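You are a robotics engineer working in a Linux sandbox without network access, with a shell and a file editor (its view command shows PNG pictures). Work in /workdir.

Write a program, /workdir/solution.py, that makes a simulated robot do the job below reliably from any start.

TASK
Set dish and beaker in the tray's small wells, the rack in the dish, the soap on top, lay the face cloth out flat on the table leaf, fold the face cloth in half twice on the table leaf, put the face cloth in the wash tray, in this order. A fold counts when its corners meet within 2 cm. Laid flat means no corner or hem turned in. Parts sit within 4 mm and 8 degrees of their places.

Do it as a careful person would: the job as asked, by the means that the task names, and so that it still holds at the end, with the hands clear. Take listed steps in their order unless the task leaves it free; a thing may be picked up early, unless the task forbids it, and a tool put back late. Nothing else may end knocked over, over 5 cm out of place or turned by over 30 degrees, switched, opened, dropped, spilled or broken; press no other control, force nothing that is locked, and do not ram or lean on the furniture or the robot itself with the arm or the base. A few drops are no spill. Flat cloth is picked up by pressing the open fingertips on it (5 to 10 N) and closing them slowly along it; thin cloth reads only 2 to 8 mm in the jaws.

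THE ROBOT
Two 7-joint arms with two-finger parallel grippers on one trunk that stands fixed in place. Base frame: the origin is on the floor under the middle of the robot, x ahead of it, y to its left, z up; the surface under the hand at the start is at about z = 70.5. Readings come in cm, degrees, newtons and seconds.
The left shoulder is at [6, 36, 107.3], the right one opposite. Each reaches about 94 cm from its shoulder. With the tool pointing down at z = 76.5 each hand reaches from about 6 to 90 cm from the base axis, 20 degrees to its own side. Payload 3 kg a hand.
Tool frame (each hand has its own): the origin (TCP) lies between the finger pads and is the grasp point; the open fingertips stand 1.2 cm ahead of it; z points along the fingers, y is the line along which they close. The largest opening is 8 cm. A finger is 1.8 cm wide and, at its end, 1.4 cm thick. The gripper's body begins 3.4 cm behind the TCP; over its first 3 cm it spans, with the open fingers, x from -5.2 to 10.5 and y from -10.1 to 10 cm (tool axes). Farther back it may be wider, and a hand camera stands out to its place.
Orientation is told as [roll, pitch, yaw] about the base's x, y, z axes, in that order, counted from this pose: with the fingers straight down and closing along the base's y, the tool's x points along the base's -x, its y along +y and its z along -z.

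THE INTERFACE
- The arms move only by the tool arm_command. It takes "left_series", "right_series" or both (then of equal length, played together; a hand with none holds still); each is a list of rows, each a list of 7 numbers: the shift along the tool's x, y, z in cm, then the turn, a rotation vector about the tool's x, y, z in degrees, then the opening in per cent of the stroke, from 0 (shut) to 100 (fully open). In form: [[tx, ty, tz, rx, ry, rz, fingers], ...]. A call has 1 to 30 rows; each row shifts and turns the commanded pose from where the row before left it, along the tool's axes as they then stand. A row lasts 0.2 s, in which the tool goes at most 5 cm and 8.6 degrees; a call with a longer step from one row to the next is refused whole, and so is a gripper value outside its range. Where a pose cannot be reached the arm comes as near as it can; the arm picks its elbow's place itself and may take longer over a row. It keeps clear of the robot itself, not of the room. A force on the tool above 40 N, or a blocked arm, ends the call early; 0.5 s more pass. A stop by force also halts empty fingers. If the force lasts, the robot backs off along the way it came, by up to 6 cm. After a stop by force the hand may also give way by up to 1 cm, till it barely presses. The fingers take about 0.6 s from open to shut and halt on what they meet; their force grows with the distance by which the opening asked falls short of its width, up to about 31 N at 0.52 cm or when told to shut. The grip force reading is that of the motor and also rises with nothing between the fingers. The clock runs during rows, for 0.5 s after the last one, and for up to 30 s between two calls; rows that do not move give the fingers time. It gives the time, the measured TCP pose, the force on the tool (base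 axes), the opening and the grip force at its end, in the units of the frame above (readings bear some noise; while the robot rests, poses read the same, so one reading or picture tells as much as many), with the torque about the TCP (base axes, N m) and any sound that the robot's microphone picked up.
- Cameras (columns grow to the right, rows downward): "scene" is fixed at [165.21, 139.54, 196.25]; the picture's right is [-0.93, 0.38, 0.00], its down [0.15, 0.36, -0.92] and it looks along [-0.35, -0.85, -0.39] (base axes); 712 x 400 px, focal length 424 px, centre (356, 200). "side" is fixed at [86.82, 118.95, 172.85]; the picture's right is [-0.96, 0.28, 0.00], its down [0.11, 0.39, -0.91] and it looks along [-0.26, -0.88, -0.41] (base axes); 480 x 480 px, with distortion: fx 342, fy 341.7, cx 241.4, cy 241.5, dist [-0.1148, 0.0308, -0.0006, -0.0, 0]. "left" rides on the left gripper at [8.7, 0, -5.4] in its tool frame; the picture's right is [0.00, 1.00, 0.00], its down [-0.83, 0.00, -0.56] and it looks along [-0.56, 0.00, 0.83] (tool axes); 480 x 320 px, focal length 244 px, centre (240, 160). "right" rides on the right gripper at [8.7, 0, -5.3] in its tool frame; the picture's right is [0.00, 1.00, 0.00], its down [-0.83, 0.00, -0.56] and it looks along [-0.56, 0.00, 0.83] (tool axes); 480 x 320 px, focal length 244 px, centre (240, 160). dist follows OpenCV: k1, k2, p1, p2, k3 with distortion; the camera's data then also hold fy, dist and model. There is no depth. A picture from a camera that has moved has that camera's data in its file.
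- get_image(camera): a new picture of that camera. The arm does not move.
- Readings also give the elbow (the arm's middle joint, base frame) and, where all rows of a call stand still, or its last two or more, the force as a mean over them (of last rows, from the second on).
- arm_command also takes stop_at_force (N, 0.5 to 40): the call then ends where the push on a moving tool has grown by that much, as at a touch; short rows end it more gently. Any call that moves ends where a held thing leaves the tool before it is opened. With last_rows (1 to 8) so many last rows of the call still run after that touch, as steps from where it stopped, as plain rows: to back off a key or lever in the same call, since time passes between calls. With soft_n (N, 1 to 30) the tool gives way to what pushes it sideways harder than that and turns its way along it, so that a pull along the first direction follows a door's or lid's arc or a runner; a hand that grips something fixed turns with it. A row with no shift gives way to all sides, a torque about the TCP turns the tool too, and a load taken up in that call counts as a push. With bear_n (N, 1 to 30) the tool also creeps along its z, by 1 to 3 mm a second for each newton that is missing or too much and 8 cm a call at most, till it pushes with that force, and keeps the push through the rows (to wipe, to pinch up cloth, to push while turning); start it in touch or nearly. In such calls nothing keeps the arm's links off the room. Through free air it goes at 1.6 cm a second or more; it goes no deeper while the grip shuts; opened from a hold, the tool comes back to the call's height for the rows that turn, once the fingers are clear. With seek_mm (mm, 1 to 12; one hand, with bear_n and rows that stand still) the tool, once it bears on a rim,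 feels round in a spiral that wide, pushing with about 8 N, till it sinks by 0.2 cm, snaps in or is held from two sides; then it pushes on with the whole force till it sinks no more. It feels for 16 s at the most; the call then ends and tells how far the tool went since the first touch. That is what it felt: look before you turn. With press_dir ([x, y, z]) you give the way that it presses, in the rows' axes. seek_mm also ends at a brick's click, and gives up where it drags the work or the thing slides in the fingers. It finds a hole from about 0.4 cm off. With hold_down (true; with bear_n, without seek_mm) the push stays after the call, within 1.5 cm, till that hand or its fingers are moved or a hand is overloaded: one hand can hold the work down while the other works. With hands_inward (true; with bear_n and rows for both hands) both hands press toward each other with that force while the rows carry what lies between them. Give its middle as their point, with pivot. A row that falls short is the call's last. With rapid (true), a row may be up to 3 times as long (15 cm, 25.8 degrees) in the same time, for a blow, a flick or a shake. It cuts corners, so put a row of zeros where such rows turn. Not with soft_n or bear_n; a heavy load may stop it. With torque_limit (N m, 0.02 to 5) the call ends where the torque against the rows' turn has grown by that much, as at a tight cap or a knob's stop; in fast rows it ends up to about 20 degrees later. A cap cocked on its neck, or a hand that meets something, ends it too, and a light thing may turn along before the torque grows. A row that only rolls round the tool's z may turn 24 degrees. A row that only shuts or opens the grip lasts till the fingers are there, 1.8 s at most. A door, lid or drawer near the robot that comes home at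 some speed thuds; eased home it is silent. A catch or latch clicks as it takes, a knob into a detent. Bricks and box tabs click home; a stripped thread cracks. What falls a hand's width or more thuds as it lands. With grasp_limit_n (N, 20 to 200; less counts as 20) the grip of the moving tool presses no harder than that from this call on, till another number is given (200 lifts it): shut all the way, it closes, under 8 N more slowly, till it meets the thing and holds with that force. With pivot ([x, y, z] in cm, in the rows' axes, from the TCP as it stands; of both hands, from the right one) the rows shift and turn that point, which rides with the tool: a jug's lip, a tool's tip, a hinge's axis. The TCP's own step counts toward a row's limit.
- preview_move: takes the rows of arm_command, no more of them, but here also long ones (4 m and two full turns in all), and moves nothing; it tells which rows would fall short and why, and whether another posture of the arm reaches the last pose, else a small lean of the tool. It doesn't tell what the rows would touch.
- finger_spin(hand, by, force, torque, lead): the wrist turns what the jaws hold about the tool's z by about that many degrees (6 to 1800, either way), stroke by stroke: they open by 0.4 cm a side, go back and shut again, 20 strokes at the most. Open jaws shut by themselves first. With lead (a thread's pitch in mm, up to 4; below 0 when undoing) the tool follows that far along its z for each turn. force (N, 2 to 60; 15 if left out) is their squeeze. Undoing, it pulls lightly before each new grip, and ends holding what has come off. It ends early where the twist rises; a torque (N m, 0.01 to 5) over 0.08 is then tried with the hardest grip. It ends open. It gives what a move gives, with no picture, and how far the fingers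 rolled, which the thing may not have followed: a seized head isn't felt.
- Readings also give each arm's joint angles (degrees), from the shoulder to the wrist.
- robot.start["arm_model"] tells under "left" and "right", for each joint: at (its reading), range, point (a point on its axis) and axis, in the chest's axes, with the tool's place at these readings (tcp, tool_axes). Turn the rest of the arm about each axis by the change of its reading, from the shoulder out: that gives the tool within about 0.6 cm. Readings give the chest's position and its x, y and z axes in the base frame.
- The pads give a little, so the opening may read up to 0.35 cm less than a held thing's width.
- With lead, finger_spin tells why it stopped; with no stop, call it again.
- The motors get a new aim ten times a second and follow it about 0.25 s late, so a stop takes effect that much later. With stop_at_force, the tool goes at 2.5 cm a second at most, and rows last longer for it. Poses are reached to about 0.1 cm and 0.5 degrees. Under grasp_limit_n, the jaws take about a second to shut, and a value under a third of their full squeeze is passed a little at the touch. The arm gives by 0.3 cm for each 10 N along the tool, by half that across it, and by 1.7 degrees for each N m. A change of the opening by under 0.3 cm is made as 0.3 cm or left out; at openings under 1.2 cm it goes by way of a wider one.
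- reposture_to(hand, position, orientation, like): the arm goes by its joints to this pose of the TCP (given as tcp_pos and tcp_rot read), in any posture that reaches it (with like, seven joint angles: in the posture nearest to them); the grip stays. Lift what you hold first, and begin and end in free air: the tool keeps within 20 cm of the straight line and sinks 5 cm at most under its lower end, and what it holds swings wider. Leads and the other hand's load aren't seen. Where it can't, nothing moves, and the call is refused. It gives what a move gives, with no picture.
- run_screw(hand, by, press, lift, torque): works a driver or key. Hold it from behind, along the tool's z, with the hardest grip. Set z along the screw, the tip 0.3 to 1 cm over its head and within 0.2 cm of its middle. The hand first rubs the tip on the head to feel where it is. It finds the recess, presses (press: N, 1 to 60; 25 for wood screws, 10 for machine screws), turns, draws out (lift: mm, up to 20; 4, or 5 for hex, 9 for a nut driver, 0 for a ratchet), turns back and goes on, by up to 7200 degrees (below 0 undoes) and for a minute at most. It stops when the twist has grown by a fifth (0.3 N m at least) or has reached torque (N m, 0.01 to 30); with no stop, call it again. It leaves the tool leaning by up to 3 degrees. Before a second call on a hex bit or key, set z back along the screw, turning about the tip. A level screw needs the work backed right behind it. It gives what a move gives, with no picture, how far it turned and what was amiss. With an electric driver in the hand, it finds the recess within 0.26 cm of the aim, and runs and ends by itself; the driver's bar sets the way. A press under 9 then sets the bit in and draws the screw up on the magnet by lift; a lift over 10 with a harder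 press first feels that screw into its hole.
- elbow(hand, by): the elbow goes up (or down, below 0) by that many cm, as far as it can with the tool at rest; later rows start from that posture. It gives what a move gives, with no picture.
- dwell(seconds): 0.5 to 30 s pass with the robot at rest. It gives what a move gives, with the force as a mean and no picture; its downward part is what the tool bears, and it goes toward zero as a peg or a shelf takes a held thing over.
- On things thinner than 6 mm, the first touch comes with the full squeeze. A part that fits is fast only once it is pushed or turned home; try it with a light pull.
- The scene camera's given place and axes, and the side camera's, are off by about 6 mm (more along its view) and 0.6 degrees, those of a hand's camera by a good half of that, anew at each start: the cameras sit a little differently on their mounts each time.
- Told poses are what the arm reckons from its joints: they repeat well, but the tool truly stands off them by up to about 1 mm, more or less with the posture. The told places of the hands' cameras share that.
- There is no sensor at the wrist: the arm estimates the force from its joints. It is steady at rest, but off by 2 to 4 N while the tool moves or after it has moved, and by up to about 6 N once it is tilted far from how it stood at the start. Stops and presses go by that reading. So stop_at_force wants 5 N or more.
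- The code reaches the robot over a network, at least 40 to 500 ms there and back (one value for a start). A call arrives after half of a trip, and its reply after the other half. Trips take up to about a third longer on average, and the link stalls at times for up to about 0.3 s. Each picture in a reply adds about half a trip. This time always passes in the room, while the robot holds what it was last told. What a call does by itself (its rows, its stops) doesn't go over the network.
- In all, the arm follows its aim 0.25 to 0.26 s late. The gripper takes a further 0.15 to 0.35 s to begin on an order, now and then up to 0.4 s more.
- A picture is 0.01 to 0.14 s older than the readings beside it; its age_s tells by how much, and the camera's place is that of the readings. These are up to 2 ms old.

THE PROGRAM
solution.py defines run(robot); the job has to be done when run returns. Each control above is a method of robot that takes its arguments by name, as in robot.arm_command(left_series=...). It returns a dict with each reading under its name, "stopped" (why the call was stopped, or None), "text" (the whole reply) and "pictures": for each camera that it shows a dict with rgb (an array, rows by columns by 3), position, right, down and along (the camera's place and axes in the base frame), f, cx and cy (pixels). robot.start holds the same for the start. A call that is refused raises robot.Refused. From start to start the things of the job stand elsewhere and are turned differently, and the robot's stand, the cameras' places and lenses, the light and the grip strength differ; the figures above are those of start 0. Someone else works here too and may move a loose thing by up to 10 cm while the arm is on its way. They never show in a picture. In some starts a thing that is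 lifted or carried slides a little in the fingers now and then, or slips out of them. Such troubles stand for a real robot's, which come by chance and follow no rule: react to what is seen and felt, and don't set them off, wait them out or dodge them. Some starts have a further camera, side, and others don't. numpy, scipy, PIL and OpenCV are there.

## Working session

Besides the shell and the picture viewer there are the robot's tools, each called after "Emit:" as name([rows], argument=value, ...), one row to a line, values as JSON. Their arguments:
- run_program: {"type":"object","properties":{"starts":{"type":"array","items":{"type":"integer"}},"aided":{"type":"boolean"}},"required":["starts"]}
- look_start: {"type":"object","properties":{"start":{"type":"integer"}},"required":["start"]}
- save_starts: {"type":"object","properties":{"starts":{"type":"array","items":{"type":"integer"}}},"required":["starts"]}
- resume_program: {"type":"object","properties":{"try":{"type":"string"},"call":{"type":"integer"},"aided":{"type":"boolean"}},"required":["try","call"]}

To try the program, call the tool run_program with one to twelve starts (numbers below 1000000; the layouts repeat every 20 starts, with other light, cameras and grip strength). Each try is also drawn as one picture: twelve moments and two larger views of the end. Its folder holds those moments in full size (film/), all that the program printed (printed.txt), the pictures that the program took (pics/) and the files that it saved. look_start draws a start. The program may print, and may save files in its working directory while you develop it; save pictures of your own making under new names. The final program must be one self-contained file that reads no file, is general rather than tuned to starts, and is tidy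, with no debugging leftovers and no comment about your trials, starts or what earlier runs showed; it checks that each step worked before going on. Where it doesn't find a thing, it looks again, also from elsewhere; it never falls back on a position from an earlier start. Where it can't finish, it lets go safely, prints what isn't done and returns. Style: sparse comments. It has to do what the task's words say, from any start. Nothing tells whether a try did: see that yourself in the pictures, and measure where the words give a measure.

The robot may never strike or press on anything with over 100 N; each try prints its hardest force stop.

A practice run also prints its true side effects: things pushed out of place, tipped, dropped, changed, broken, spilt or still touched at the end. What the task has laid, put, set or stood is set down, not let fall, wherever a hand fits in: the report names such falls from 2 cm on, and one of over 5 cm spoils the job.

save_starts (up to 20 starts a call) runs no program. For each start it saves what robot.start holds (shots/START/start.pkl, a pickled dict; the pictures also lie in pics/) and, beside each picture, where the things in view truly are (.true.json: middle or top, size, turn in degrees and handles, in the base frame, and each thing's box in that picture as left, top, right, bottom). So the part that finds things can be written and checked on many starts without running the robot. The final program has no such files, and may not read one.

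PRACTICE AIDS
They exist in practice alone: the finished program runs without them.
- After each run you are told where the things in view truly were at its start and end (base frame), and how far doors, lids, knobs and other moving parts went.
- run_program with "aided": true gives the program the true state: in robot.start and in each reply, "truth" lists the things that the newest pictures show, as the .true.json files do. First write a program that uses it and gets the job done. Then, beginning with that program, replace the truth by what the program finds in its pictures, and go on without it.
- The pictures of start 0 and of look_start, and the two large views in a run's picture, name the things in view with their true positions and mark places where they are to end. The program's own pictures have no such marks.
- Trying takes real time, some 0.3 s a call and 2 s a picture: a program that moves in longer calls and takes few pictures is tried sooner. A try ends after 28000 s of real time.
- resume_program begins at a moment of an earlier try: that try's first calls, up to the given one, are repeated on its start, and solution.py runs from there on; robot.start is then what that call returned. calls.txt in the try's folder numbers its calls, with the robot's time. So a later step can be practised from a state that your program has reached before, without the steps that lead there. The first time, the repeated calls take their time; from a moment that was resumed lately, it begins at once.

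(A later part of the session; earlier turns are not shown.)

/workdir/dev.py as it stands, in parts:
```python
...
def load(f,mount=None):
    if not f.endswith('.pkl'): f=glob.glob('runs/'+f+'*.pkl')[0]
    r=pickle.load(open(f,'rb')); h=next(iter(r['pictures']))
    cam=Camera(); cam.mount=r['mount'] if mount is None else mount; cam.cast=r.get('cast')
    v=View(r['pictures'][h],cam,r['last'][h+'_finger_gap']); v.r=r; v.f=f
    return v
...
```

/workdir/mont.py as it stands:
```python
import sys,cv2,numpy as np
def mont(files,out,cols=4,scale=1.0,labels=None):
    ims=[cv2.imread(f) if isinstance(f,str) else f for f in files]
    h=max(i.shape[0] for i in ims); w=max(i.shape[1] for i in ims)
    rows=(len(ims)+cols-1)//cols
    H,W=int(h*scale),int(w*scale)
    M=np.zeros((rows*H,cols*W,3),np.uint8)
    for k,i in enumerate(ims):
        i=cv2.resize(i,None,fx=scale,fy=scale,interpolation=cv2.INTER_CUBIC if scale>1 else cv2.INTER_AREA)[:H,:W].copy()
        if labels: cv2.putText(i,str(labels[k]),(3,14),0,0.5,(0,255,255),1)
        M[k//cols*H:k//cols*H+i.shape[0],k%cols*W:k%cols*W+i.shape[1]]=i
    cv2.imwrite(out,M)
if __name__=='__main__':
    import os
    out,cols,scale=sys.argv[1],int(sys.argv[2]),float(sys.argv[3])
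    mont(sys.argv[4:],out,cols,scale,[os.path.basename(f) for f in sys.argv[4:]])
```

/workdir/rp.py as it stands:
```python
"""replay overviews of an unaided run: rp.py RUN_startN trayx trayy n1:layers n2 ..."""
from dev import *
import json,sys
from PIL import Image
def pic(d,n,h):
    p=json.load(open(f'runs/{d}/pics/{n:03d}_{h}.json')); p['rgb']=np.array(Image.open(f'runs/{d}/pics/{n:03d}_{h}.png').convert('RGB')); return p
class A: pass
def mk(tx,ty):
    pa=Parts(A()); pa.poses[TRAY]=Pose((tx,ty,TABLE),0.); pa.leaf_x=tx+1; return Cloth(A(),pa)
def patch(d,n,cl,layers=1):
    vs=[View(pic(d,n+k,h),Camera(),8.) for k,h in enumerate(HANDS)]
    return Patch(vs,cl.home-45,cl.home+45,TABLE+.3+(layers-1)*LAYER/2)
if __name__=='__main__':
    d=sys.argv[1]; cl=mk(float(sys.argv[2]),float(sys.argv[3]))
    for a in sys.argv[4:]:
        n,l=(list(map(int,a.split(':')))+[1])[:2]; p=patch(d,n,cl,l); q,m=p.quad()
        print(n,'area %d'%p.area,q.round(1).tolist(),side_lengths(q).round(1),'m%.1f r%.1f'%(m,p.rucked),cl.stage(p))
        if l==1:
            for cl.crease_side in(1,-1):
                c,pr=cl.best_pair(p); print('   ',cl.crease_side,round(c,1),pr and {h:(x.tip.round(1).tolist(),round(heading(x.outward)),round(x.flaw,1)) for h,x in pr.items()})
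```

Emit:
run_program(starts=[220,222,223,225,226,227,229,230,235,237,238,231])

```text
start 220: the program ran to its end; ended at 455 s after 234 calls; force stops 0; side effects: none; picture: runs/057_start220/film.png
truly, at the start (base frame, cm): soap dish middle [74.4, 4.2, 71.7], turned -24.0 degrees; soap rack middle [69.2, -13.2, 71.3], turned 6.0 degrees; bar of soap middle [65.1, 5.9, 71.6], turned -90.0 degrees; beaker middle [71.6, 15.9, 74.5], turned -96.0 degrees; face cloth middle [51.2, 6.8, 72.8], its own corners [[47.7, 18.6, 70.8], [44.6, 8.2, 70.8], [53.2, -7.0, 70.8], [50.4, 17.5, 72.0]], 26% lying open; table leaf top [60.5, -14.5, 70.5], turned -90.0 degrees; wash tray top [55.5, 31.5, 71.1], turned -90.0 degrees; wash tray middle [59.5, 31.5, 71.5], turned -90.0 degrees; cotton wipe middle [89.0, -18.3, 70.7], its own corners [[84.9, -23.3, 70.6], [91.4, -24.0, 70.8], [93.0, -13.3, 70.6], [86.5, -12.6, 70.7]], 100% lying open; cotton wipe middle [92.6, -30.3, 72.6], its own corners [[93.1, -34.6, 72.4], [96.3, -28.8, 72.4], [96.4, -28.5, 72.6], [93.2, -34.3, 72.7]], 57% lying open; cotton wipe middle [92.2, -30.1, 72.1], its own corners [[91.7, -25.9, 72.1], [88.5, -31.7, 72.0], [88.4, -31.9, 72.2], [91.6, -26.1, 72.4]], 57% lying open; cotton wipe middle [92.5, -30.4, 71.5], its own corners [[93.1, -34.6, 71.4], [96.2, -28.8, 71.3], [96.3, -28.6, 71.6], [93.2, -34.4, 71.6]], 57% lying open; cotton wipe middle [92.2, -30.2, 71.0], its own corners [[91.7, -26.0, 70.9], [88.5, -31.8, 70.8], [88.4, -32.0, 71.1], [91.6, -26.2, 71.1]], 57% lying open; cotton wipe middle [91.9, -39.8, 73.1], its own corners [[91.9, -44.1, 72.9], [95.7, -38.7, 72.9], [95.9, -38.5, 73.2], [92.1, -43.9, 73.2]], 57% lying open; cotton wipe middle [91.6, -39.6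, 72.6], its own corners [[91.6, -35.4, 72.6], [87.7, -40.7, 72.4], [87.6, -41.0, 72.7], [91.5, -35.6, 72.9]], 58% lying open; small drawer middle [94.2, -31.2, 71.9], turned -119.0 degrees
truly, at the end (base frame, cm): soap dish middle [69.9, 35.5, 72.3], turned -90.0 degrees; soap rack middle [70.0, 35.5, 73.1], turned 90.0 degrees; bar of soap middle [70.0, 35.5, 75.0], turned -90.0 degrees; beaker middle [69.9, 25.7, 75.1], turned -101.0 degrees; face cloth middle [55.6, 31.9, 72.4], its own corners [[48.1, 26.1, 73.9], [49.0, 24.3, 71.4], [48.9, 24.7, 72.0], [48.1, 24.9, 72.5]], 25% lying open; table leaf top [60.5, -14.5, 70.5], turned -90.0 degrees; wash tray top [55.5, 31.5, 71.1], turned -90.0 degrees; wash tray middle [59.5, 31.5, 71.5], turned -90.0 degrees

start 222: the program ran to its end; ended at 318 s after 180 calls; force stops 0; side effects: none; picture: runs/057_start222/film.png
truly, at the start (base frame, cm): soap dish middle [59.2, 11.6, 71.7], turned -177.0 degrees; soap rack middle [65.2, -0.9, 71.3], turned 53.0 degrees; bar of soap middle [52.8, -4.4, 71.6], turned 167.0 degrees; beaker middle [55.5, 19.1, 74.5], turned -93.0 degrees; face cloth middle [42.6, 9.3, 72.4], its own corners [[39.5, 19.5, 70.8], [34.9, 9.6, 70.8], [44.5, -4.8, 70.8], [45.0, 20.6, 72.5]], 34% lying open; table leaf top [50.5, -9.5, 70.5], turned -90.0 degrees; wash tray top [45.5, 36.5, 71.1], turned -90.0 degrees; wash tray middle [49.5, 36.5, 71.5], turned -90.0 degrees; cotton wipe middle [79.0, -13.3, 70.7], its own corners [[74.9, -18.3, 70.6], [81.4, -18.9, 70.8], [83.1, -8.2, 70.6], [76.5, -7.6, 70.7]], 100% lying open
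truly, at the end (base frame, cm): soap dish middle [59.9, 40.5, 72.3], turned -90.0 degrees; soap rack middle [59.9, 40.5, 73.1], turned 90.0 degrees; bar of soap middle [60.0, 40.6, 75.0], turned 90.0 degrees; beaker middle [60.0, 30.8, 75.1], turned -88.0 degrees; face cloth middle [45.7, 36.6, 72.4], its own corners [[39.1, 30.0, 73.9], [38.6, 29.7, 71.4], [38.7, 29.3, 72.0], [38.7, 29.1, 72.6]], 25% lying open; table leaf top [50.5, -9.5, 70.5], turned -90.0 degrees; wash tray top [45.6, 36.5, 71.1], turned -90.0 degrees; wash tray middle [49.6, 36.5, 71.5], turned -90.0 degrees

start 223: the program ran to its end; ended at 403 s after 211 calls; force stops 0; side effects: none; picture: runs/057_start223/film.png
truly, at the start (base frame, cm): soap dish middle [73.6, 12.7, 71.7], turned -96.0 degrees; soap rack middle [72.3, -0.4, 71.3], turned 49.0 degrees; bar of soap middle [62.0, -13.4, 71.6], turned -15.0 degrees; beaker middle [62.5, 16.0, 74.5], turned -84.0 degrees; face cloth middle [50.9, 0.8, 72.8], its own corners [[46.2, 12.4, 70.8], [44.0, 1.2, 71.0], [53.9, -13.6, 70.8], [46.4, 9.8, 74.9]], 26% lying open; table leaf top [60.5, -14.5, 70.5], turned -90.0 degrees; wash tray top [55.5, 31.5, 71.1], turned -90.0 degrees; wash tray middle [59.5, 31.5, 71.5], turned -90.0 degrees; cotton wipe middle [89.0, -18.3, 70.7], its own corners [[84.9, -23.3, 70.6], [91.4, -24.0, 70.8], [93.0, -13.3, 70.6], [86.5, -12.6, 70.7]], 100% lying open; cotton wipe middle [92.6, -30.3, 72.6], its own corners [[93.1, -34.6, 72.4], [96.3, -28.8, 72.4], [96.4, -28.5, 72.6], [93.2, -34.3, 72.7]], 57% lying open; cotton wipe middle [92.2, -30.1, 72.1], its own corners [[91.7, -25.9, 72.1], [88.5, -31.7, 72.0], [88.4, -31.9, 72.2], [91.6, -26.1, 72.4]], 57% lying open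; cotton wipe middle [92.5, -30.4, 71.5], its own corners [[93.1, -34.6, 71.4], [96.2, -28.8, 71.3], [96.3, -28.6, 71.6], [93.2, -34.4, 71.6]], 57% lying open; cotton wipe middle [92.2, -30.2, 71.0], its own corners [[91.7, -26.0, 70.9], [88.5, -31.8, 70.8], [88.4, -32.0, 71.1], [91.6, -26.2, 71.1]], 57% lying open
truly, at the end (base frame, cm): soap dish middle [69.9, 35.5, 72.3], turned -90.0 degrees; soap rack middle [69.9, 35.4, 73.1], turned 90.0 degrees; bar of soap middle [69.9, 35.5, 75.0], turned -90.0 degrees; beaker middle [69.9, 25.8, 75.1], turned -78.0 degrees; face cloth middle [55.5, 31.7, 72.4], its own corners [[48.8, 24.2, 72.4], [48.0, 25.6, 73.4], [47.8, 24.8, 71.4], [48.4, 24.7, 72.0]], 25% lying open; table leaf top [60.5, -14.5, 70.5], turned -90.0 degrees; wash tray top [55.6, 31.5, 71.1], turned -90.0 degrees; wash tray middle [59.6, 31.5, 71.5], turned -90.0 degrees

start 225: the program ran to its end; ended at 412 s after 224 calls; force stops 0; side effects: none; picture: runs/057_start225/film.png
truly, at the start (base frame, cm): soap dish middle [69.0, 9.4, 71.7], turned -94.0 degrees; soap rack middle [67.4, -9.7, 71.3], turned -87.0 degrees; bar of soap middle [59.8, -10.7, 71.6], turned -98.0 degrees; beaker middle [60.5, 9.2, 74.5], turned -98.0 degrees; face cloth middle [47.4, -3.1, 72.5], its own corners [[42.3, 8.6, 70.8], [39.1, -3.6, 71.0], [51.5, -17.1, 70.8], [49.4, 6.2, 71.6]], 34% lying open; table leaf top [55.5, -19.5, 70.5], turned -90.0 degrees; wash tray top [50.5, 26.5, 71.1], turned -90.0 degrees; wash tray middle [54.5, 26.5, 71.5], turned -90.0 degrees; cotton wipe middle [84.0, -23.3, 70.7], its own corners [[79.9, -28.3, 70.6], [86.4, -29.0, 70.8], [88.0, -18.3, 70.6], [81.5, -17.6, 70.7]], 100% lying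 open
truly, at the end (base frame, cm): soap dish middle [64.9, 30.5, 72.3], turned -90.0 degrees; soap rack middle [64.9, 30.5, 73.1], turned -89.0 degrees; bar of soap middle [64.8, 30.6, 75.0], turned -90.0 degrees; beaker middle [64.9, 20.7, 75.1], turned -105.0 degrees; face cloth middle [50.3, 26.6, 72.4], its own corners [[43.2, 20.3, 73.7], [43.2, 19.5, 71.5], [43.3, 19.3, 72.1], [43.0, 19.2, 72.7]], 26% lying open; table leaf top [55.5, -19.5, 70.5], turned -90.0 degrees; wash tray top [50.5, 26.5, 71.1], turned -90.0 degrees; wash tray middle [54.5, 26.5, 71.5], turned -90.0 degrees

start 226: the program ran to its end; ended at 350 s after 194 calls; force stops 0; side effects: none; picture: runs/057_start226/film.png
truly, at the start (base frame, cm): soap dish middle [73.8, 13.3, 71.7], turned 90.0 degrees; soap rack middle [63.4, -8.8, 71.3], turned 149.0 degrees; bar of soap middle [65.9, 11.4, 71.6], turned -69.0 degrees; beaker middle [60.2, 21.6, 74.5], turned -88.0 degrees; face cloth middle [52.6, 9.3, 72.4], its own corners [[49.5, 19.5, 70.8], [44.9, 9.6, 70.8], [54.5, -4.8, 70.8], [55.0, 20.6, 72.5]], 34% lying open; table leaf top [60.5, -9.5, 70.5], turned -90.0 degrees; wash tray top [55.5, 36.5, 71.1], turned -90.0 degrees; wash tray middle [59.5, 36.5, 71.5], turned -90.0 degrees; cotton wipe middle [89.0, -13.3, 70.7], its own corners [[84.9, -18.3, 70.6], [91.4, -18.9, 70.8], [93.1, -8.2, 70.6], [86.5, -7.6, 70.7]], 100% lying open; cotton wipe middle [92.6, -25.3, 72.6], its own corners [[93.1, -29.5, 72.4], [96.3, -23.8, 72.4], [96.4, -23.5, 72.6], [93.2, -29.3, 72.7]], 57% lying open; cotton wipe middle [92.2, -25.1, 72.1], its own corners [[91.7, -20.9, 72.1], [88.5, -26.6, 72.0], [88.5, -26.9, 72.2], [91.6, -21.1, 72.4]], 57% lying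 open; cotton wipe middle [92.5, -25.4, 71.5], its own corners [[93.1, -29.6, 71.4], [96.3, -23.8, 71.3], [96.3, -23.6, 71.6], [93.2, -29.4, 71.6]], 57% lying open; cotton wipe middle [92.2, -25.2, 71.0], its own corners [[91.7, -21.0, 70.9], [88.5, -26.8, 70.8], [88.4, -27.0, 71.1], [91.6, -21.2, 71.1]], 57% lying open; cotton wipe middle [91.9, -34.8, 73.1], its own corners [[91.9, -39.0, 72.9], [95.7, -33.7, 72.9], [95.9, -33.5, 73.2], [92.1, -38.8, 73.2]], 57% lying open; cotton wipe middle [91.6, -34.6, 72.6], its own corners [[91.6, -30.4, 72.6], [87.8, -35.7, 72.4], [87.6, -36.0, 72.7], [91.5, -30.6, 72.9]], 58% lying open; cotton wipe middle [87.0, -42.5, 73.1], its own corners [[86.8, -46.7, 72.9], [90.9, -41.5, 72.9], [91.0, -41.3, 73.4], [87.0, -46.5, 73.2]], 58% lying open
truly, at the end (base frame, cm): soap dish middle [69.9, 40.6, 72.3], turned 90.0 degrees; soap rack middle [70.0, 40.6, 73.1], turned 90.0 degrees; bar of soap middle [70.0, 40.6, 75.0], turned -91.0 degrees; beaker middle [69.9, 30.8, 75.1], turned -90.0 degrees; face cloth middle [55.6, 36.7, 72.4], its own corners [[48.8, 30.0, 73.9], [48.7, 29.9, 71.4], [48.7, 29.3, 72.0], [48.4, 29.1, 72.6]], 25% lying open; table leaf top [60.5, -9.5, 70.5], turned -90.0 degrees; wash tray top [55.5, 36.5, 71.1], turned -90.0 degrees; wash tray middle [59.5, 36.5, 71.5], turned -90.0 degrees

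start 227: the program ran to its end; ended at 330 s after 192 calls; force stops 0; side effects: none; picture: runs/057_start227/film.png
truly, at the start (base frame, cm): soap dish middle [74.1, 12.9, 71.7], turned -83.0 degrees; soap rack middle [68.9, -9.9, 71.3], turned 80.0 degrees; bar of soap middle [66.0, 1.8, 71.6], turned -69.0 degrees; beaker middle [64.3, 11.8, 74.5], turned -82.0 degrees; face cloth middle [52.6, 4.3, 72.4], its own corners [[49.5, 14.5, 70.8], [44.9, 4.6, 70.8], [54.5, -9.8, 70.8], [55.0, 15.6, 72.5]], 34% lying open; table leaf top [60.5, -14.5, 70.5], turned -90.0 degrees; wash tray top [55.5, 31.5, 71.1], turned -90.0 degrees; wash tray middle [59.5, 31.5, 71.5], turned -90.0 degrees; cotton wipe middle [89.0, -18.3, 70.7], its own corners [[84.9, -23.3, 70.6], [91.4, -24.0, 70.8], [93.0, -13.3, 70.6], [86.5, -12.6, 70.7]], 100% lying open; cotton wipe middle [92.6, -30.3, 72.6], its own corners [[93.1, -34.6, 72.4], [96.3, -28.8, 72.4], [96.4, -28.5, 72.6], [93.2, -34.3, 72.7]], 57% lying open; cotton wipe middle [92.2, -30.1, 72.1], its own corners [[91.7, -25.9, 72.1], [88.5, -31.7, 72.0], [88.4, -31.9, 72.2], [91.6, -26.1, 72.4]], 57% lying open; cotton wipe middle [92.5, -30.4, 71.5], its own corners [[93.1, -34.6, 71.4], [96.2, -28.8, 71.3], [96.3, -28.6, 71.6], [93.2, -34.4, 71.6]], 57% lying open; cotton wipe middle [92.2, -30.2, 71.0], its own corners [[91.7, -26.0, 70.9], [88.5, -31.8, 70.8], [88.4, -32.0, 71.1], [91.6, -26.2, 71.1]], 57% lying open; cotton wipe middle [91.9, -39.8, 73.1], its own corners [[91.9, -44.1, 72.9], [95.7, -38.7, 72.9], [95.9, -38.5, 73.2], [92.1, -43.9, 73.2]], 57% lying open; cotton wipe middle [87.0, -47.5, 73.1], its own corners [[86.8, -51.7, 72.9], [90.9, -46.5, 72.9], [91.0, -46.3, 73.4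], [87.0, -51.5, 73.2]], 58% lying open; cotton wipe middle [91.6, -39.6, 72.6], its own corners [[91.6, -35.4, 72.6], [87.7, -40.7, 72.4], [87.6, -41.0, 72.7], [91.5, -35.6, 72.9]], 58% lying open
truly, at the end (base frame, cm): soap dish middle [69.8, 35.4, 72.3], turned -90.0 degrees; soap rack middle [69.8, 35.4, 73.1], turned 90.0 degrees; bar of soap middle [69.9, 35.5, 75.0], turned -90.0 degrees; beaker middle [69.9, 25.7, 75.1], turned -75.0 degrees; face cloth middle [55.3, 32.0, 72.5], its own corners [[48.9, 25.4, 74.1], [48.3, 25.1, 71.5], [48.5, 24.7, 72.1], [48.2, 24.6, 72.7]], 25% lying open; table leaf top [60.5, -14.5, 70.5], turned -90.0 degrees; wash tray top [55.5, 31.5, 71.1], turned -90.0 degrees; wash tray middle [59.5, 31.5, 71.5], turned -90.0 degrees

start 229: the program ran to its end; ended at 451 s after 229 calls; force stops 0; side effects: none; picture: runs/057_start229/film.png
truly, at the start (base frame, cm): soap dish middle [74.5, 3.1, 71.7], turned -87.0 degrees; soap rack middle [71.1, -10.2, 71.3], turned -92.0 degrees; bar of soap middle [64.7, -27.7, 71.6], turned 164.0 degrees; beaker middle [65.5, -0.6, 74.5], turned -108.0 degrees; face cloth middle [52.0, -9.5, 72.3], its own corners [[46.8, 2.7, 70.8], [44.0, -9.1, 70.9], [53.6, -23.3, 70.8], [56.1, 2.4, 70.9]], 36% lying open; table leaf top [60.5, -24.5, 70.5], turned -90.0 degrees; wash tray top [55.5, 21.5, 71.1], turned -90.0 degrees; wash tray middle [59.5, 21.5, 71.5], turned -90.0 degrees
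truly, at the end (base frame, cm): soap dish middle [69.9, 25.5, 72.3], turned -90.0 degrees; soap rack middle [69.9, 25.6, 73.1], turned 90.0 degrees; bar of soap middle [69.9, 25.7, 75.0], turned -90.0 degrees; beaker middle [69.9, 15.8, 75.1], turned -115.0 degrees; face cloth middle [55.7, 22.2, 72.4], its own corners [[48.1, 16.7, 73.7], [49.4, 14.3, 71.4], [49.1, 14.4, 72.2], [48.1, 15.6, 72.5]], 26% lying open; table leaf top [60.5, -24.5, 70.5], turned -90.0 degrees; wash tray top [55.5, 21.5, 71.1], turned -90.0 degrees

start 230: the program ran to its end; ended at 337 s after 195 calls; force stops 0; side effects: none; picture: runs/057_start230/film.png
truly, at the start (base frame, cm): soap dish middle [59.3, 7.7, 71.7], turned -97.0 degrees; soap rack middle [50.9, 6.6, 71.3], turned -71.0 degrees; bar of soap middle [50.3, -4.7, 71.6], turned -112.0 degrees; beaker middle [48.8, -14.1, 74.5], turned 90.0 degrees; face cloth middle [36.6, 1.0, 72.6], its own corners [[31.8, 13.5, 70.8], [29.0, 1.4, 71.0], [37.9, -11.0, 70.8], [36.8, 12.7, 72.7]], 32% lying open; table leaf top [45.5, -19.5, 70.5], turned -90.0 degrees; wash tray top [40.5, 26.5, 71.1], turned -90.0 degrees; wash tray middle [44.5, 26.5, 71.5], turned -90.0 degrees; cotton wipe middle [74.0, -23.3, 70.7], its own corners [[69.9, -28.3, 70.6], [76.4, -29.0, 70.8], [78.0, -18.3, 70.6], [71.5, -17.6, 70.7]], 100% lying open; cotton wipe middle [77.6, -35.3, 72.6], its own corners [[78.0, -39.6, 72.4], [81.3, -33.8, 72.4], [81.4, -33.5, 72.6], [78.2, -39.3, 72.7]], 57% lying open; cotton wipe middle [77.2, -35.1, 72.1], its own corners [[76.7, -30.9, 72.1], [73.5, -36.7, 72.0], [73.4, -36.9, 72.2], [76.6, -31.1, 72.4]], 57% lying open
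truly, at the end (base frame, cm): soap dish middle [54.8, 30.5, 72.3], turned -90.0 degrees; soap rack middle [54.8, 30.5, 73.1], turned -90.0 degrees; bar of soap middle [54.7, 30.6, 75.0], turned -89.0 degrees; beaker middle [54.9, 20.8, 75.1], turned 93.0 degrees; face cloth middle [40.5, 26.8, 72.5], its own corners [[33.2, 19.7, 72.4], [33.0, 20.4, 73.5], [33.2, 19.9, 71.4], [34.0, 19.5, 72.0]], 25% lying open; table leaf top [45.5, -19.5, 70.5], turned -90.0 degrees; wash tray top [40.5, 26.5, 71.1], turned -90.0 degrees; wash tray middle [44.5, 26.5, 71.5], turned -90.0 degrees; cotton wipe middle [72.0, -52.5, 73.1], its own corners [[71.8, -56.7, 72.9], [75.9, -51.5, 72.9], [76.0, -51.3, 73.4], [72.0, -56.5, 73.2]], 58% lying open; cotton wipe middle [71.7, -52.3, 72.6], its own corners [[71.8, -48.1, 72.5], [67.7, -53.2, 72.5], [67.6, -53.5, 72.8], [71.7, -48.3, 72.8]], 58% lying open; cotton wipe middle [72.0, -52.5, 72.0], its own corners [[71.8, -56.8, 71.8], [75.9, -51.6, 71.8], [76.0, -51.4, 72.1], [72.0, -56.5, 72.1]], 58% lying open; cotton wipe middle [71.6, -52.4, 71.5], its own corners [[71.7, -48.2, 71.4], [67.7, -53.4, 71.3], [67.5, -53.6, 71.6], [71.5, -48.4, 71.7]], 58% lying open; cotton wipe middle [71.9, -52.6, 71.0], its own corners [[71.8, -56.8, 70.8], [75.8, -51.6, 70.8], [76.0, -51.4, 71.1], [71.9, -56.6, 71.1]], 58% lying open; small drawer middle [73.4, -53.7, 71.9], turned -128.0 degrees

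start 235: the program ran to its end; ended at 450 s after 260 calls; force stops 0; side effects: none; picture: runs/057_start235/film.png
truly, at the start (base frame, cm): soap dish middle [58.6, -0.4, 71.7], turned -90.0 degrees; soap rack middle [51.9, -11.9, 71.3], turned -145.0 degrees; bar of soap middle [46.8, -29.6, 71.6], turned -32.0 degrees; beaker middle [49.5, 0.1, 74.5], turned -99.0 degrees; face cloth middle [38.1, -7.1, 72.3], its own corners [[34.3, 2.1, 70.8], [29.9, -9.1, 71.0], [42.4, -21.5, 70.8], [42.7, 5.2, 73.5]], 38% lying open; table leaf top [45.5, -29.5, 70.5], turned -90.0 degrees; wash tray top [40.5, 16.5, 71.1], turned -90.0 degrees; wash tray middle [44.5, 16.5, 71.5], turned -90.0 degrees; cotton wipe middle [74.0, -33.3, 70.7], its own corners [[69.9, -38.3, 70.6], [76.4, -38.9, 70.8], [78.1, -28.2, 70.6], [71.5, -27.6, 70.7]], 100% lying open; cotton wipe middle [77.6, -45.3, 72.6], its own corners [[78.1, -49.5, 72.4], [81.3, -43.8, 72.4], [81.4, -43.5, 72.6], [78.2, -49.3, 72.7]], 57% lying open; cotton wipe middle [77.2, -45.1, 72.1], its own corners [[76.7, -40.9, 72.1], [73.5, -46.6, 72.0], [73.5, -46.9, 72.2], [76.6, -41.1, 72.4]], 57% lying open; cotton wipe middle [77.5, -45.4, 71.5], its own corners [[78.1, -49.6, 71.4], [81.3, -43.8, 71.3], [81.3, -43.6, 71.6], [78.2, -49.4, 71.6]], 57% lying open; cotton wipe middle [77.2, -45.2, 71.0], its own corners [[76.7, -41.0, 70.9], [73.5, -46.8, 70.8], [73.4, -47.0, 71.1], [76.6, -41.2, 71.1]], 57% lying open; cotton wipe middle [76.9, -54.8, 73.1], its own corners [[76.9, -59.0, 72.9], [80.7, -53.7, 72.9], [80.9, -53.5, 73.2], [77.1, -58.8, 73.2]], 57% lying open; small drawer middle [79.2, -46.2, 71.9], turned -119.0 degrees; cotton wipe middle [76.6, -54.6, 72.6], its own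 corners [[76.6, -50.4, 72.6], [72.8, -55.7, 72.4], [72.6, -56.0, 72.7], [76.5, -50.6, 72.9]], 58% lying open
truly, at the end (base frame, cm): soap dish middle [54.9, 20.6, 72.3], turned -90.0 degrees; soap rack middle [54.9, 20.6, 73.1], turned -90.0 degrees; bar of soap middle [55.0, 20.6, 75.0], turned 90.0 degrees; beaker middle [54.9, 10.8, 75.1], turned -101.0 degrees; face cloth middle [40.4, 16.7, 72.4], its own corners [[33.5, 9.3, 73.4], [33.6, 9.5, 72.3], [33.5, 9.4, 71.7], [33.3, 10.4, 73.6]], 25% lying open; table leaf top [45.5, -29.5, 70.5], turned -90.0 degrees; wash tray top [40.5, 16.5, 71.1], turned -90.0 degrees; cotton wipe middle [72.0, -62.5, 73.1], its own corners [[71.8, -66.7, 72.9], [75.9, -61.5, 72.9], [76.0, -61.3, 73.4], [72.0, -66.5, 73.2]], 58% lying open; cotton wipe middle [71.7, -62.3, 72.6], its own corners [[71.8, -58.0, 72.5], [67.8, -63.2, 72.5], [67.6, -63.5, 72.8], [71.7, -58.3, 72.8]], 58% lying open; cotton wipe middle [72.0, -62.5, 72.0], its own corners [[71.9, -66.7, 71.8], [75.9, -61.5, 71.8], [76.0, -61.3, 72.1], [72.0, -66.5, 72.1]], 58% lying open; cotton wipe middle [71.6, -62.4, 71.5], its own corners [[71.7, -58.2, 71.4], [67.7, -63.3, 71.3], [67.5, -63.6, 71.6], [71.6, -58.4, 71.7]], 58% lying open; cotton wipe middle [71.9, -62.6, 71.0], its own corners [[71.8, -66.8, 70.8], [75.8, -61.6, 70.8], [76.0, -61.4, 71.1], [72.0, -66.6, 71.1]], 58% lying open

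start 237: the program ran to its end; ended at 363 s after 192 calls; force stops 0; side effects: none; picture: runs/057_start237/film.png
truly, at the start (base frame, cm): soap dish middle [63.6, 13.9, 71.7], turned -79.0 degrees; soap rack middle [55.4, -6.8, 71.3], turned -66.0 degrees; bar of soap middle [55.0, 10.8, 71.6], turned -87.0 degrees; beaker middle [53.4, 19.1, 74.5], turned -94.0 degrees; face cloth middle [39.9, 5.1, 72.4], its own corners [[37.0, 15.6, 70.8], [32.0, 6.1, 70.8], [43.0, -9.4, 70.8], [41.7, 15.4, 73.7]], 35% lying open; table leaf top [50.5, -9.5, 70.5], turned -90.0 degrees; wash tray top [45.5, 36.5, 71.1], turned -90.0 degrees; wash tray middle [49.5, 36.5, 71.5], turned -90.0 degrees; cotton wipe middle [79.0, -13.3, 70.7], its own corners [[74.9, -18.3, 70.6], [81.4, -19.0, 70.8], [83.0, -8.3, 70.6], [76.5, -7.6, 70.7]], 100% lying open; cotton wipe middle [82.6, -25.3, 72.6], its own corners [[83.1, -29.6, 72.4], [86.3, -23.8, 72.4], [86.4, -23.5, 72.6], [83.2, -29.3, 72.7]], 57% lying open; cotton wipe middle [82.2, -25.1, 72.1], its own corners [[81.7, -20.9, 72.1], [78.5, -26.7, 72.0], [78.4, -26.9, 72.2], [81.6, -21.1, 72.4]], 57% lying open; cotton wipe middle [82.5, -25.4, 71.5], its own corners [[83.1, -29.6, 71.4], [86.2, -23.8, 71.3], [86.3, -23.6, 71.6], [83.2, -29.4, 71.6]], 57% lying open; cotton wipe middle [82.2, -25.2, 71.0], its own corners [[81.7, -21.0, 70.9], [78.5, -26.8, 70.8], [78.4, -27.0, 71.1], [81.6, -21.2, 71.1]], 57% lying open; small drawer middle [84.2, -26.2, 71.9], turned -119.0 degrees; cotton wipe middle [87.4, -28.1, 73.2], its own corners [[88.0, -32.3, 73.4], [91.1, -26.5, 73.0], [91.2, -26.2, 73.3], [88.1, -32.1, 73.6]], 58% lying open; cotton wipe middle [81.9, -34.8, 73.1], its own corners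 [[81.9, -39.1, 72.9], [85.7, -33.7, 72.9], [85.9, -33.5, 73.2], [82.1, -38.9, 73.2]], 57% lying open
truly, at the end (base frame, cm): soap dish middle [60.0, 40.5, 72.3], turned -90.0 degrees; soap rack middle [60.0, 40.5, 73.1], turned -91.0 degrees; bar of soap middle [60.1, 40.5, 75.0], turned -90.0 degrees; beaker middle [59.9, 30.8, 75.1], turned -88.0 degrees; face cloth middle [45.4, 36.8, 72.4], its own corners [[38.1, 31.2, 74.0], [38.4, 29.1, 71.5], [38.4, 29.4, 72.1], [37.9, 30.3, 72.7]], 26% lying open; table leaf top [50.5, -9.5, 70.5], turned -90.0 degrees; wash tray top [45.5, 36.5, 71.1], turned -90.0 degrees; wash tray middle [49.5, 36.5, 71.5], turned -90.0 degrees

start 238: the program ran to its end; ended at 334 s after 181 calls; force stops 0; side effects: none; picture: runs/057_start238/film.png
truly, at the start (base frame, cm): soap dish middle [71.0, 5.3, 71.7], turned 93.0 degrees; soap rack middle [66.1, -4.7, 71.3], turned -9.0 degrees; bar of soap middle [56.3, -18.1, 71.6], turned 59.0 degrees; beaker middle [60.2, 8.7, 74.5], turned -89.0 degrees; face cloth middle [46.1, 2.7, 72.4], its own corners [[40.5, 15.1, 70.8], [38.2, 3.2, 70.8], [48.8, -11.7, 70.8], [51.8, 14.0, 73.4]], 38% lying open; table leaf top [55.5, -19.5, 70.5], turned -90.0 degrees; wash tray top [50.5, 26.5, 71.1], turned -90.0 degrees; wash tray middle [54.5, 26.5, 71.5], turned -90.0 degrees; cotton wipe middle [84.0, -23.3, 70.7], its own corners [[79.9, -28.3, 70.6], [86.4, -29.0, 70.8], [88.0, -18.3, 70.6], [81.5, -17.6, 70.7]], 100% lying open; cotton wipe middle [87.6, -35.3, 72.6], its own corners [[88.0, -39.6, 72.4], [91.3, -33.8, 72.4], [91.4, -33.5, 72.6], [88.2, -39.3, 72.7]], 57% lying open; cotton wipe middle [87.2, -35.1, 72.1], its own corners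 [[86.7, -30.9, 72.1], [83.5, -36.7, 72.0], [83.4, -36.9, 72.2], [86.6, -31.1, 72.4]], 57% lying open; cotton wipe middle [87.5, -35.4, 71.5], its own corners [[88.1, -39.6, 71.4], [91.2, -33.8, 71.3], [91.3, -33.6, 71.6], [88.2, -39.4, 71.6]], 57% lying open
truly, at the end (base frame, cm): soap dish middle [64.9, 30.5, 72.3], turned 90.0 degrees; soap rack middle [64.9, 30.5, 73.1], turned -90.0 degrees; bar of soap middle [64.9, 30.6, 75.0], turned 90.0 degrees; beaker middle [64.9, 20.8, 75.1], turned -96.0 degrees; face cloth middle [50.2, 26.7, 72.4], its own corners [[43.3, 20.1, 73.8], [43.1, 19.8, 71.5], [43.2, 19.5, 72.1], [43.0, 19.0, 72.7]], 26% lying open; table leaf top [55.5, -19.5, 70.5], turned -90.0 degrees; wash tray top [50.5, 26.5, 71.1], turned -90.0 degrees; wash tray middle [54.5, 26.5, 71.5], turned -90.0 degrees

start 231: the program ran to its end; ended at 468 s after 279 calls; force stops 0; side effects: none; picture: runs/057_start231/film.png
truly, at the start (base frame, cm): soap dish middle [64.5, -1.3, 71.7], turned -90.0 degrees; soap rack middle [60.9, -14.7, 71.3], turned 82.0 degrees; bar of soap middle [53.6, -23.8, 71.6], turned 100.0 degrees; beaker middle [57.1, -5.5, 74.5], turned 86.0 degrees; face cloth middle [42.6, -10.7, 72.4], its own corners [[39.5, -0.5, 70.8], [34.9, -10.4, 70.8], [44.5, -24.8, 70.8], [45.0, 0.6, 72.5]], 34% lying open; table leaf top [50.5, -29.5, 70.5], turned -90.0 degrees; wash tray top [45.5, 16.5, 71.1], turned -90.0 degrees; wash tray middle [49.5, 16.5, 71.5], turned -90.0 degrees; cotton wipe middle [79.0, -33.3, 70.7], its own corners [[74.9, -38.3, 70.6], [81.4, -39.0, 70.8], [83.0, -28.3, 70.6], [76.5, -27.6, 70.7]], 100% lying open
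truly, at the end (base frame, cm): soap dish middle [59.9, 20.4, 72.3], turned -90.0 degrees; soap rack middle [59.9, 20.4, 73.1], turned 90.0 degrees; bar of soap middle [59.9, 20.5, 75.0], turned 91.0 degrees; beaker middle [59.9, 10.7, 75.1], turned 78.0 degrees; face cloth middle [45.6, 16.7, 72.4], its own corners [[38.2, 9.4, 73.5], [38.2, 9.4, 72.1], [38.2, 9.9, 71.5], [39.3, 10.3, 73.3]], 25% lying open; table leaf top [50.5, -29.5, 70.5], turned -90.0 degrees; wash tray top [45.5, 16.5, 71.1], turned -90.0 degrees
```

```bash
cd /workdir; python3 - <<'E'
import numpy as np
D={220:[[48.1,26.1],[49.0,24.3],[48.9,24.7],[48.1,24.9]],
222:[[39.1,30.0],[38.6,29.7],[38.7,29.3],[38.7,29.1]],
223:[[48.8,24.2],[48.0,25.6],[47.8,24.8],[48.4,24.7]],
225:[[43.2,20.3],[43.2,19.5],[43.3,19.3],[43.0,19.2]],
226:[[48.8,30.0],[48.7,29.9],[48.7,29.3],[48.4,29.1]],
227:[[48.9,25.4],[48.3,25.1],[48.5,24.7],[48.2,24.6]],
229:[[48.1,16.7],[49.4,14.3],[49.1,14.4],[48.1,15.6]],
230:[[33.2,19.7],[33.0,20.4],[33.2,19.9],[34.0,19.5]],
235:[[33.5,9.3],[33.6,9.5],[33.5,9.4],[33.3,10.4]],
237:[[38.1,31.2],[38.4,29.1],[38.4,29.4],[37.9,30.3]],
238:[[43.3,20.1],[43.1,19.8],[43.2,19.5],[43.0,19.0]],
231:[[38.2,9.4],[38.2,9.4],[38.2,9.9],[39.3,10.3]]}
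for k,v in D.items():
    v=np.array(v); print(k, np.linalg.norm(v[:,None]-v,axis=2).max().round(2))
E
cat > seq.py <<'E'
import json,glob,os,sys
for d in sys.argv[1:]:
  print(d)
  for f in sorted(glob.glob(f'/workdir/runs/{d}/pics/*.json'),key=lambda f:int(os.path.basename(f).split('_')[0]))[-17:]:
    p=json.load(open(f)); print(os.path.basename(f)[:-5],[round(x,1) for x in p['position']],end='; ')
  print()
E
python3 seq.py 057_start220 057_start229 057_start237 057_start222
```

```text
220 2.01
222 0.98
223 1.61
225 1.12
226 0.98
227 1.06
229 2.73
230 1.35
235 1.12
237 2.12
238 1.14
231 1.42
057_start220
209_right [63.9, -19.8, 109.4]; 211_left [73.7, 18.0, 85.3]; 212_right [73.8, -25.1, 85.3]; 224_left [58.3, 13.0, 109.3]; 225_right [58.1, -20.0, 109.4]; 227_right [44.8, 8.6, 87.3]; 237_left [57.0, 12.7, 109.2]; 238_right [57.0, -20.2, 109.2]; 240_right [45.0, 8.3, 87.4]; 251_left [57.1, 6.7, 109.2]; 252_right [57.1, -26.3, 109.3]; 254_left [63.7, 31.6, 104.3]; 256_left [44.8, -7.5, 87.2]; 267_left [58.9, 48.2, 109.3]; 268_right [54.1, 15.1, 109.4]; 271_left [70.0, 34.6, 91.8]; 273_left [70.0, 44.2, 89.0]; 
057_start229
202_right [63.7, -29.8, 109.3]; 204_left [75.0, 8.2, 85.4]; 205_right [73.8, -34.5, 85.4]; 217_left [59.1, 3.7, 109.3]; 218_right [58.9, -29.3, 109.3]; 220_right [45.3, -0.6, 87.4]; 231_left [57.7, 3.5, 109.2]; 232_right [57.6, -29.4, 109.5]; 234_right [45.5, -0.8, 87.3]; 245_left [57.8, -2.6, 109.0]; 246_right [57.6, -35.6, 109.4]; 249_left [63.4, 21.8, 104.5]; 251_left [45.3, -16.5, 87.3]; 263_left [58.9, 38.2, 109.3]; 264_right [58.9, 5.2, 109.1]; 266_left [69.8, 24.6, 91.8]; 268_left [70.1, 34.4, 88.9]; 
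057_start237
162_right [53.8, -14.8, 109.4]; 164_left [63.4, 23.2, 85.2]; 165_right [63.5, -19.4, 85.4]; 177_left [48.2, 18.4, 109.3]; 178_right [48.1, -14.7, 109.3]; 180_right [34.4, 13.7, 87.2]; 190_left [47.0, 18.1, 109.1]; 192_right [46.9, -14.7, 109.4]; 194_right [34.7, 13.3, 87.3]; 205_left [47.1, 12.0, 109.2]; 206_right [47.0, -20.9, 109.4]; 208_left [53.5, 36.6, 104.4]; 211_left [34.7, -2.3, 87.3]; 222_left [49.0, 53.1, 109.3]; 223_right [48.8, 20.1, 109.4]; 226_left [59.9, 39.6, 91.8]; 228_left [60.0, 49.3, 88.8]; 
057_start222
141_left [61.5, 17.6, 85.4]; 142_right [47.3, -19.5, 85.4]; 159_left [53.8, 18.1, 109.3]; 160_right [53.7, -15.0, 109.3]; 163_left [64.3, 22.6, 85.3]; 164_right [63.1, -20.3, 85.3]; 175_left [48.3, 18.1, 109.2]; 176_right [48.2, -14.9, 109.4]; 178_right [34.8, 13.9, 87.3]; 190_left [47.2, 11.9, 109.2]; 191_right [47.0, -21.2, 109.4]; 193_left [53.7, 36.6, 104.4]; 195_left [34.7, -2.4, 87.0]; 208_left [49.0, 53.0, 109.3]; 209_right [48.8, 20.0, 109.3]; 211_left [60.0, 39.4, 91.9]; 213_left [59.9, 49.3, 88.8]; 
```

```bash
cd /workdir
python3 rp.py 057_start220 59.5 31.5 224:2 237:4 251:4 267:4; python3 rp.py 057_start229 59.5 21.5 217:2 231:4 245:4 263:4; python3 rp.py 057_start237 49.5 36.5 177:2 205:4 222:4;  python3 rp.py 057_start222 49.5 36.5 175:2 190:4 208:4
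A=runs/057_start220/pics; B=runs/057_start229/pics; C=runs/057_start237/pics; D=runs/057_start222/pics
python3 mont.py m1.png 4 0.8 $A/227_right.png $A/240_right.png $A/252_right.png $A/256_left.png $B/220_right.png $B/234_right.png $B/246_right.png $B/251_left.png $C/180_right.png $C/194_right.png $C/206_right.png $C/211_left.png $D/178_right.png $D/178_right.png $D/191_right.png $D/195_left.png
```

```text
224 area 449 [[46.0, 11.5], [46.8, -18.9], [61.2, -18.4], [60.9, 11.5]] [30.4 14.5 29.9 14.9] m0.7 r0.0 1
237 area 437 [[46.3, 11.3], [46.7, -18.6], [61.2, -18.1], [61.0, 11.1]] [29.8 14.5 29.2 14.7] m0.6 r0.0 1
251 area 228 [[45.7, -3.5], [46.4, -18.8], [61.4, -18.3], [61.0, -3.9]] [15.3 15.  14.4 15.3] m0.6 r1.9 2
267 area 220 [[48.0, 39.3], [47.7, 24.8], [63.3, 25.2], [63.0, 39.0]] [14.5 15.6 13.9 15. ] m0.8 r1.1 3
217 area 434 [[46.8, 1.8], [47.4, -28.0], [61.5, -27.9], [61.4, 1.8]] [29.7 14.1 29.7 14.7] m0.6 r0.0 1
231 area 414 [[47.1, 1.4], [47.4, -27.4], [61.5, -27.3], [61.3, 1.3]] [28.8 14.2 28.6 14.3] m0.4 r0.0 None
245 area 225 [[46.4, -12.5], [46.3, -27.5], [61.7, -27.7], [61.3, -13.2]] [15.  15.3 14.5 14.9] m0.9 r0.0 2
263 area 226 [[47.8, 29.5], [47.7, 14.7], [63.6, 15.1], [62.6, 29.3]] [14.9 15.8 14.3 14.8] m1.2 r3.1 3
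177 area 443 [[35.5, 16.2], [36.6, -14.1], [50.8, -13.7], [50.4, 16.2]] [30.4 14.1 29.9 14.9] m0.9 r0.0 1
205 area 224 [[35.4, 1.4], [36.1, -13.6], [50.8, -13.4], [50.6, 1.1]] [15.1 14.7 14.5 15.2] m0.6 r0.0 2
222 area 222 [[37.6, 43.8], [37.3, 29.1], [52.7, 29.0], [52.6, 43.2]] [14.7 15.4 14.2 15. ] m0.8 r4.0 3
175 area 452 [[35.5, 16.7], [36.6, -13.8], [51.0, -13.4], [50.8, 16.5]] [30.5 14.3 29.9 15.2] m1.1 r0.0 1
190 area 224 [[35.5, 1.6], [36.6, -13.7], [51.2, -12.9], [50.7, 1.5]] [15.4 14.7 14.3 15.2] m0.6 r0.0 2
208 area 212 [[37.6, 43.6], [38.4, 29.6], [53.6, 30.1], [52.8, 43.6]] [14.  15.2 13.5 15.1] m0.5 r0.0 3
```

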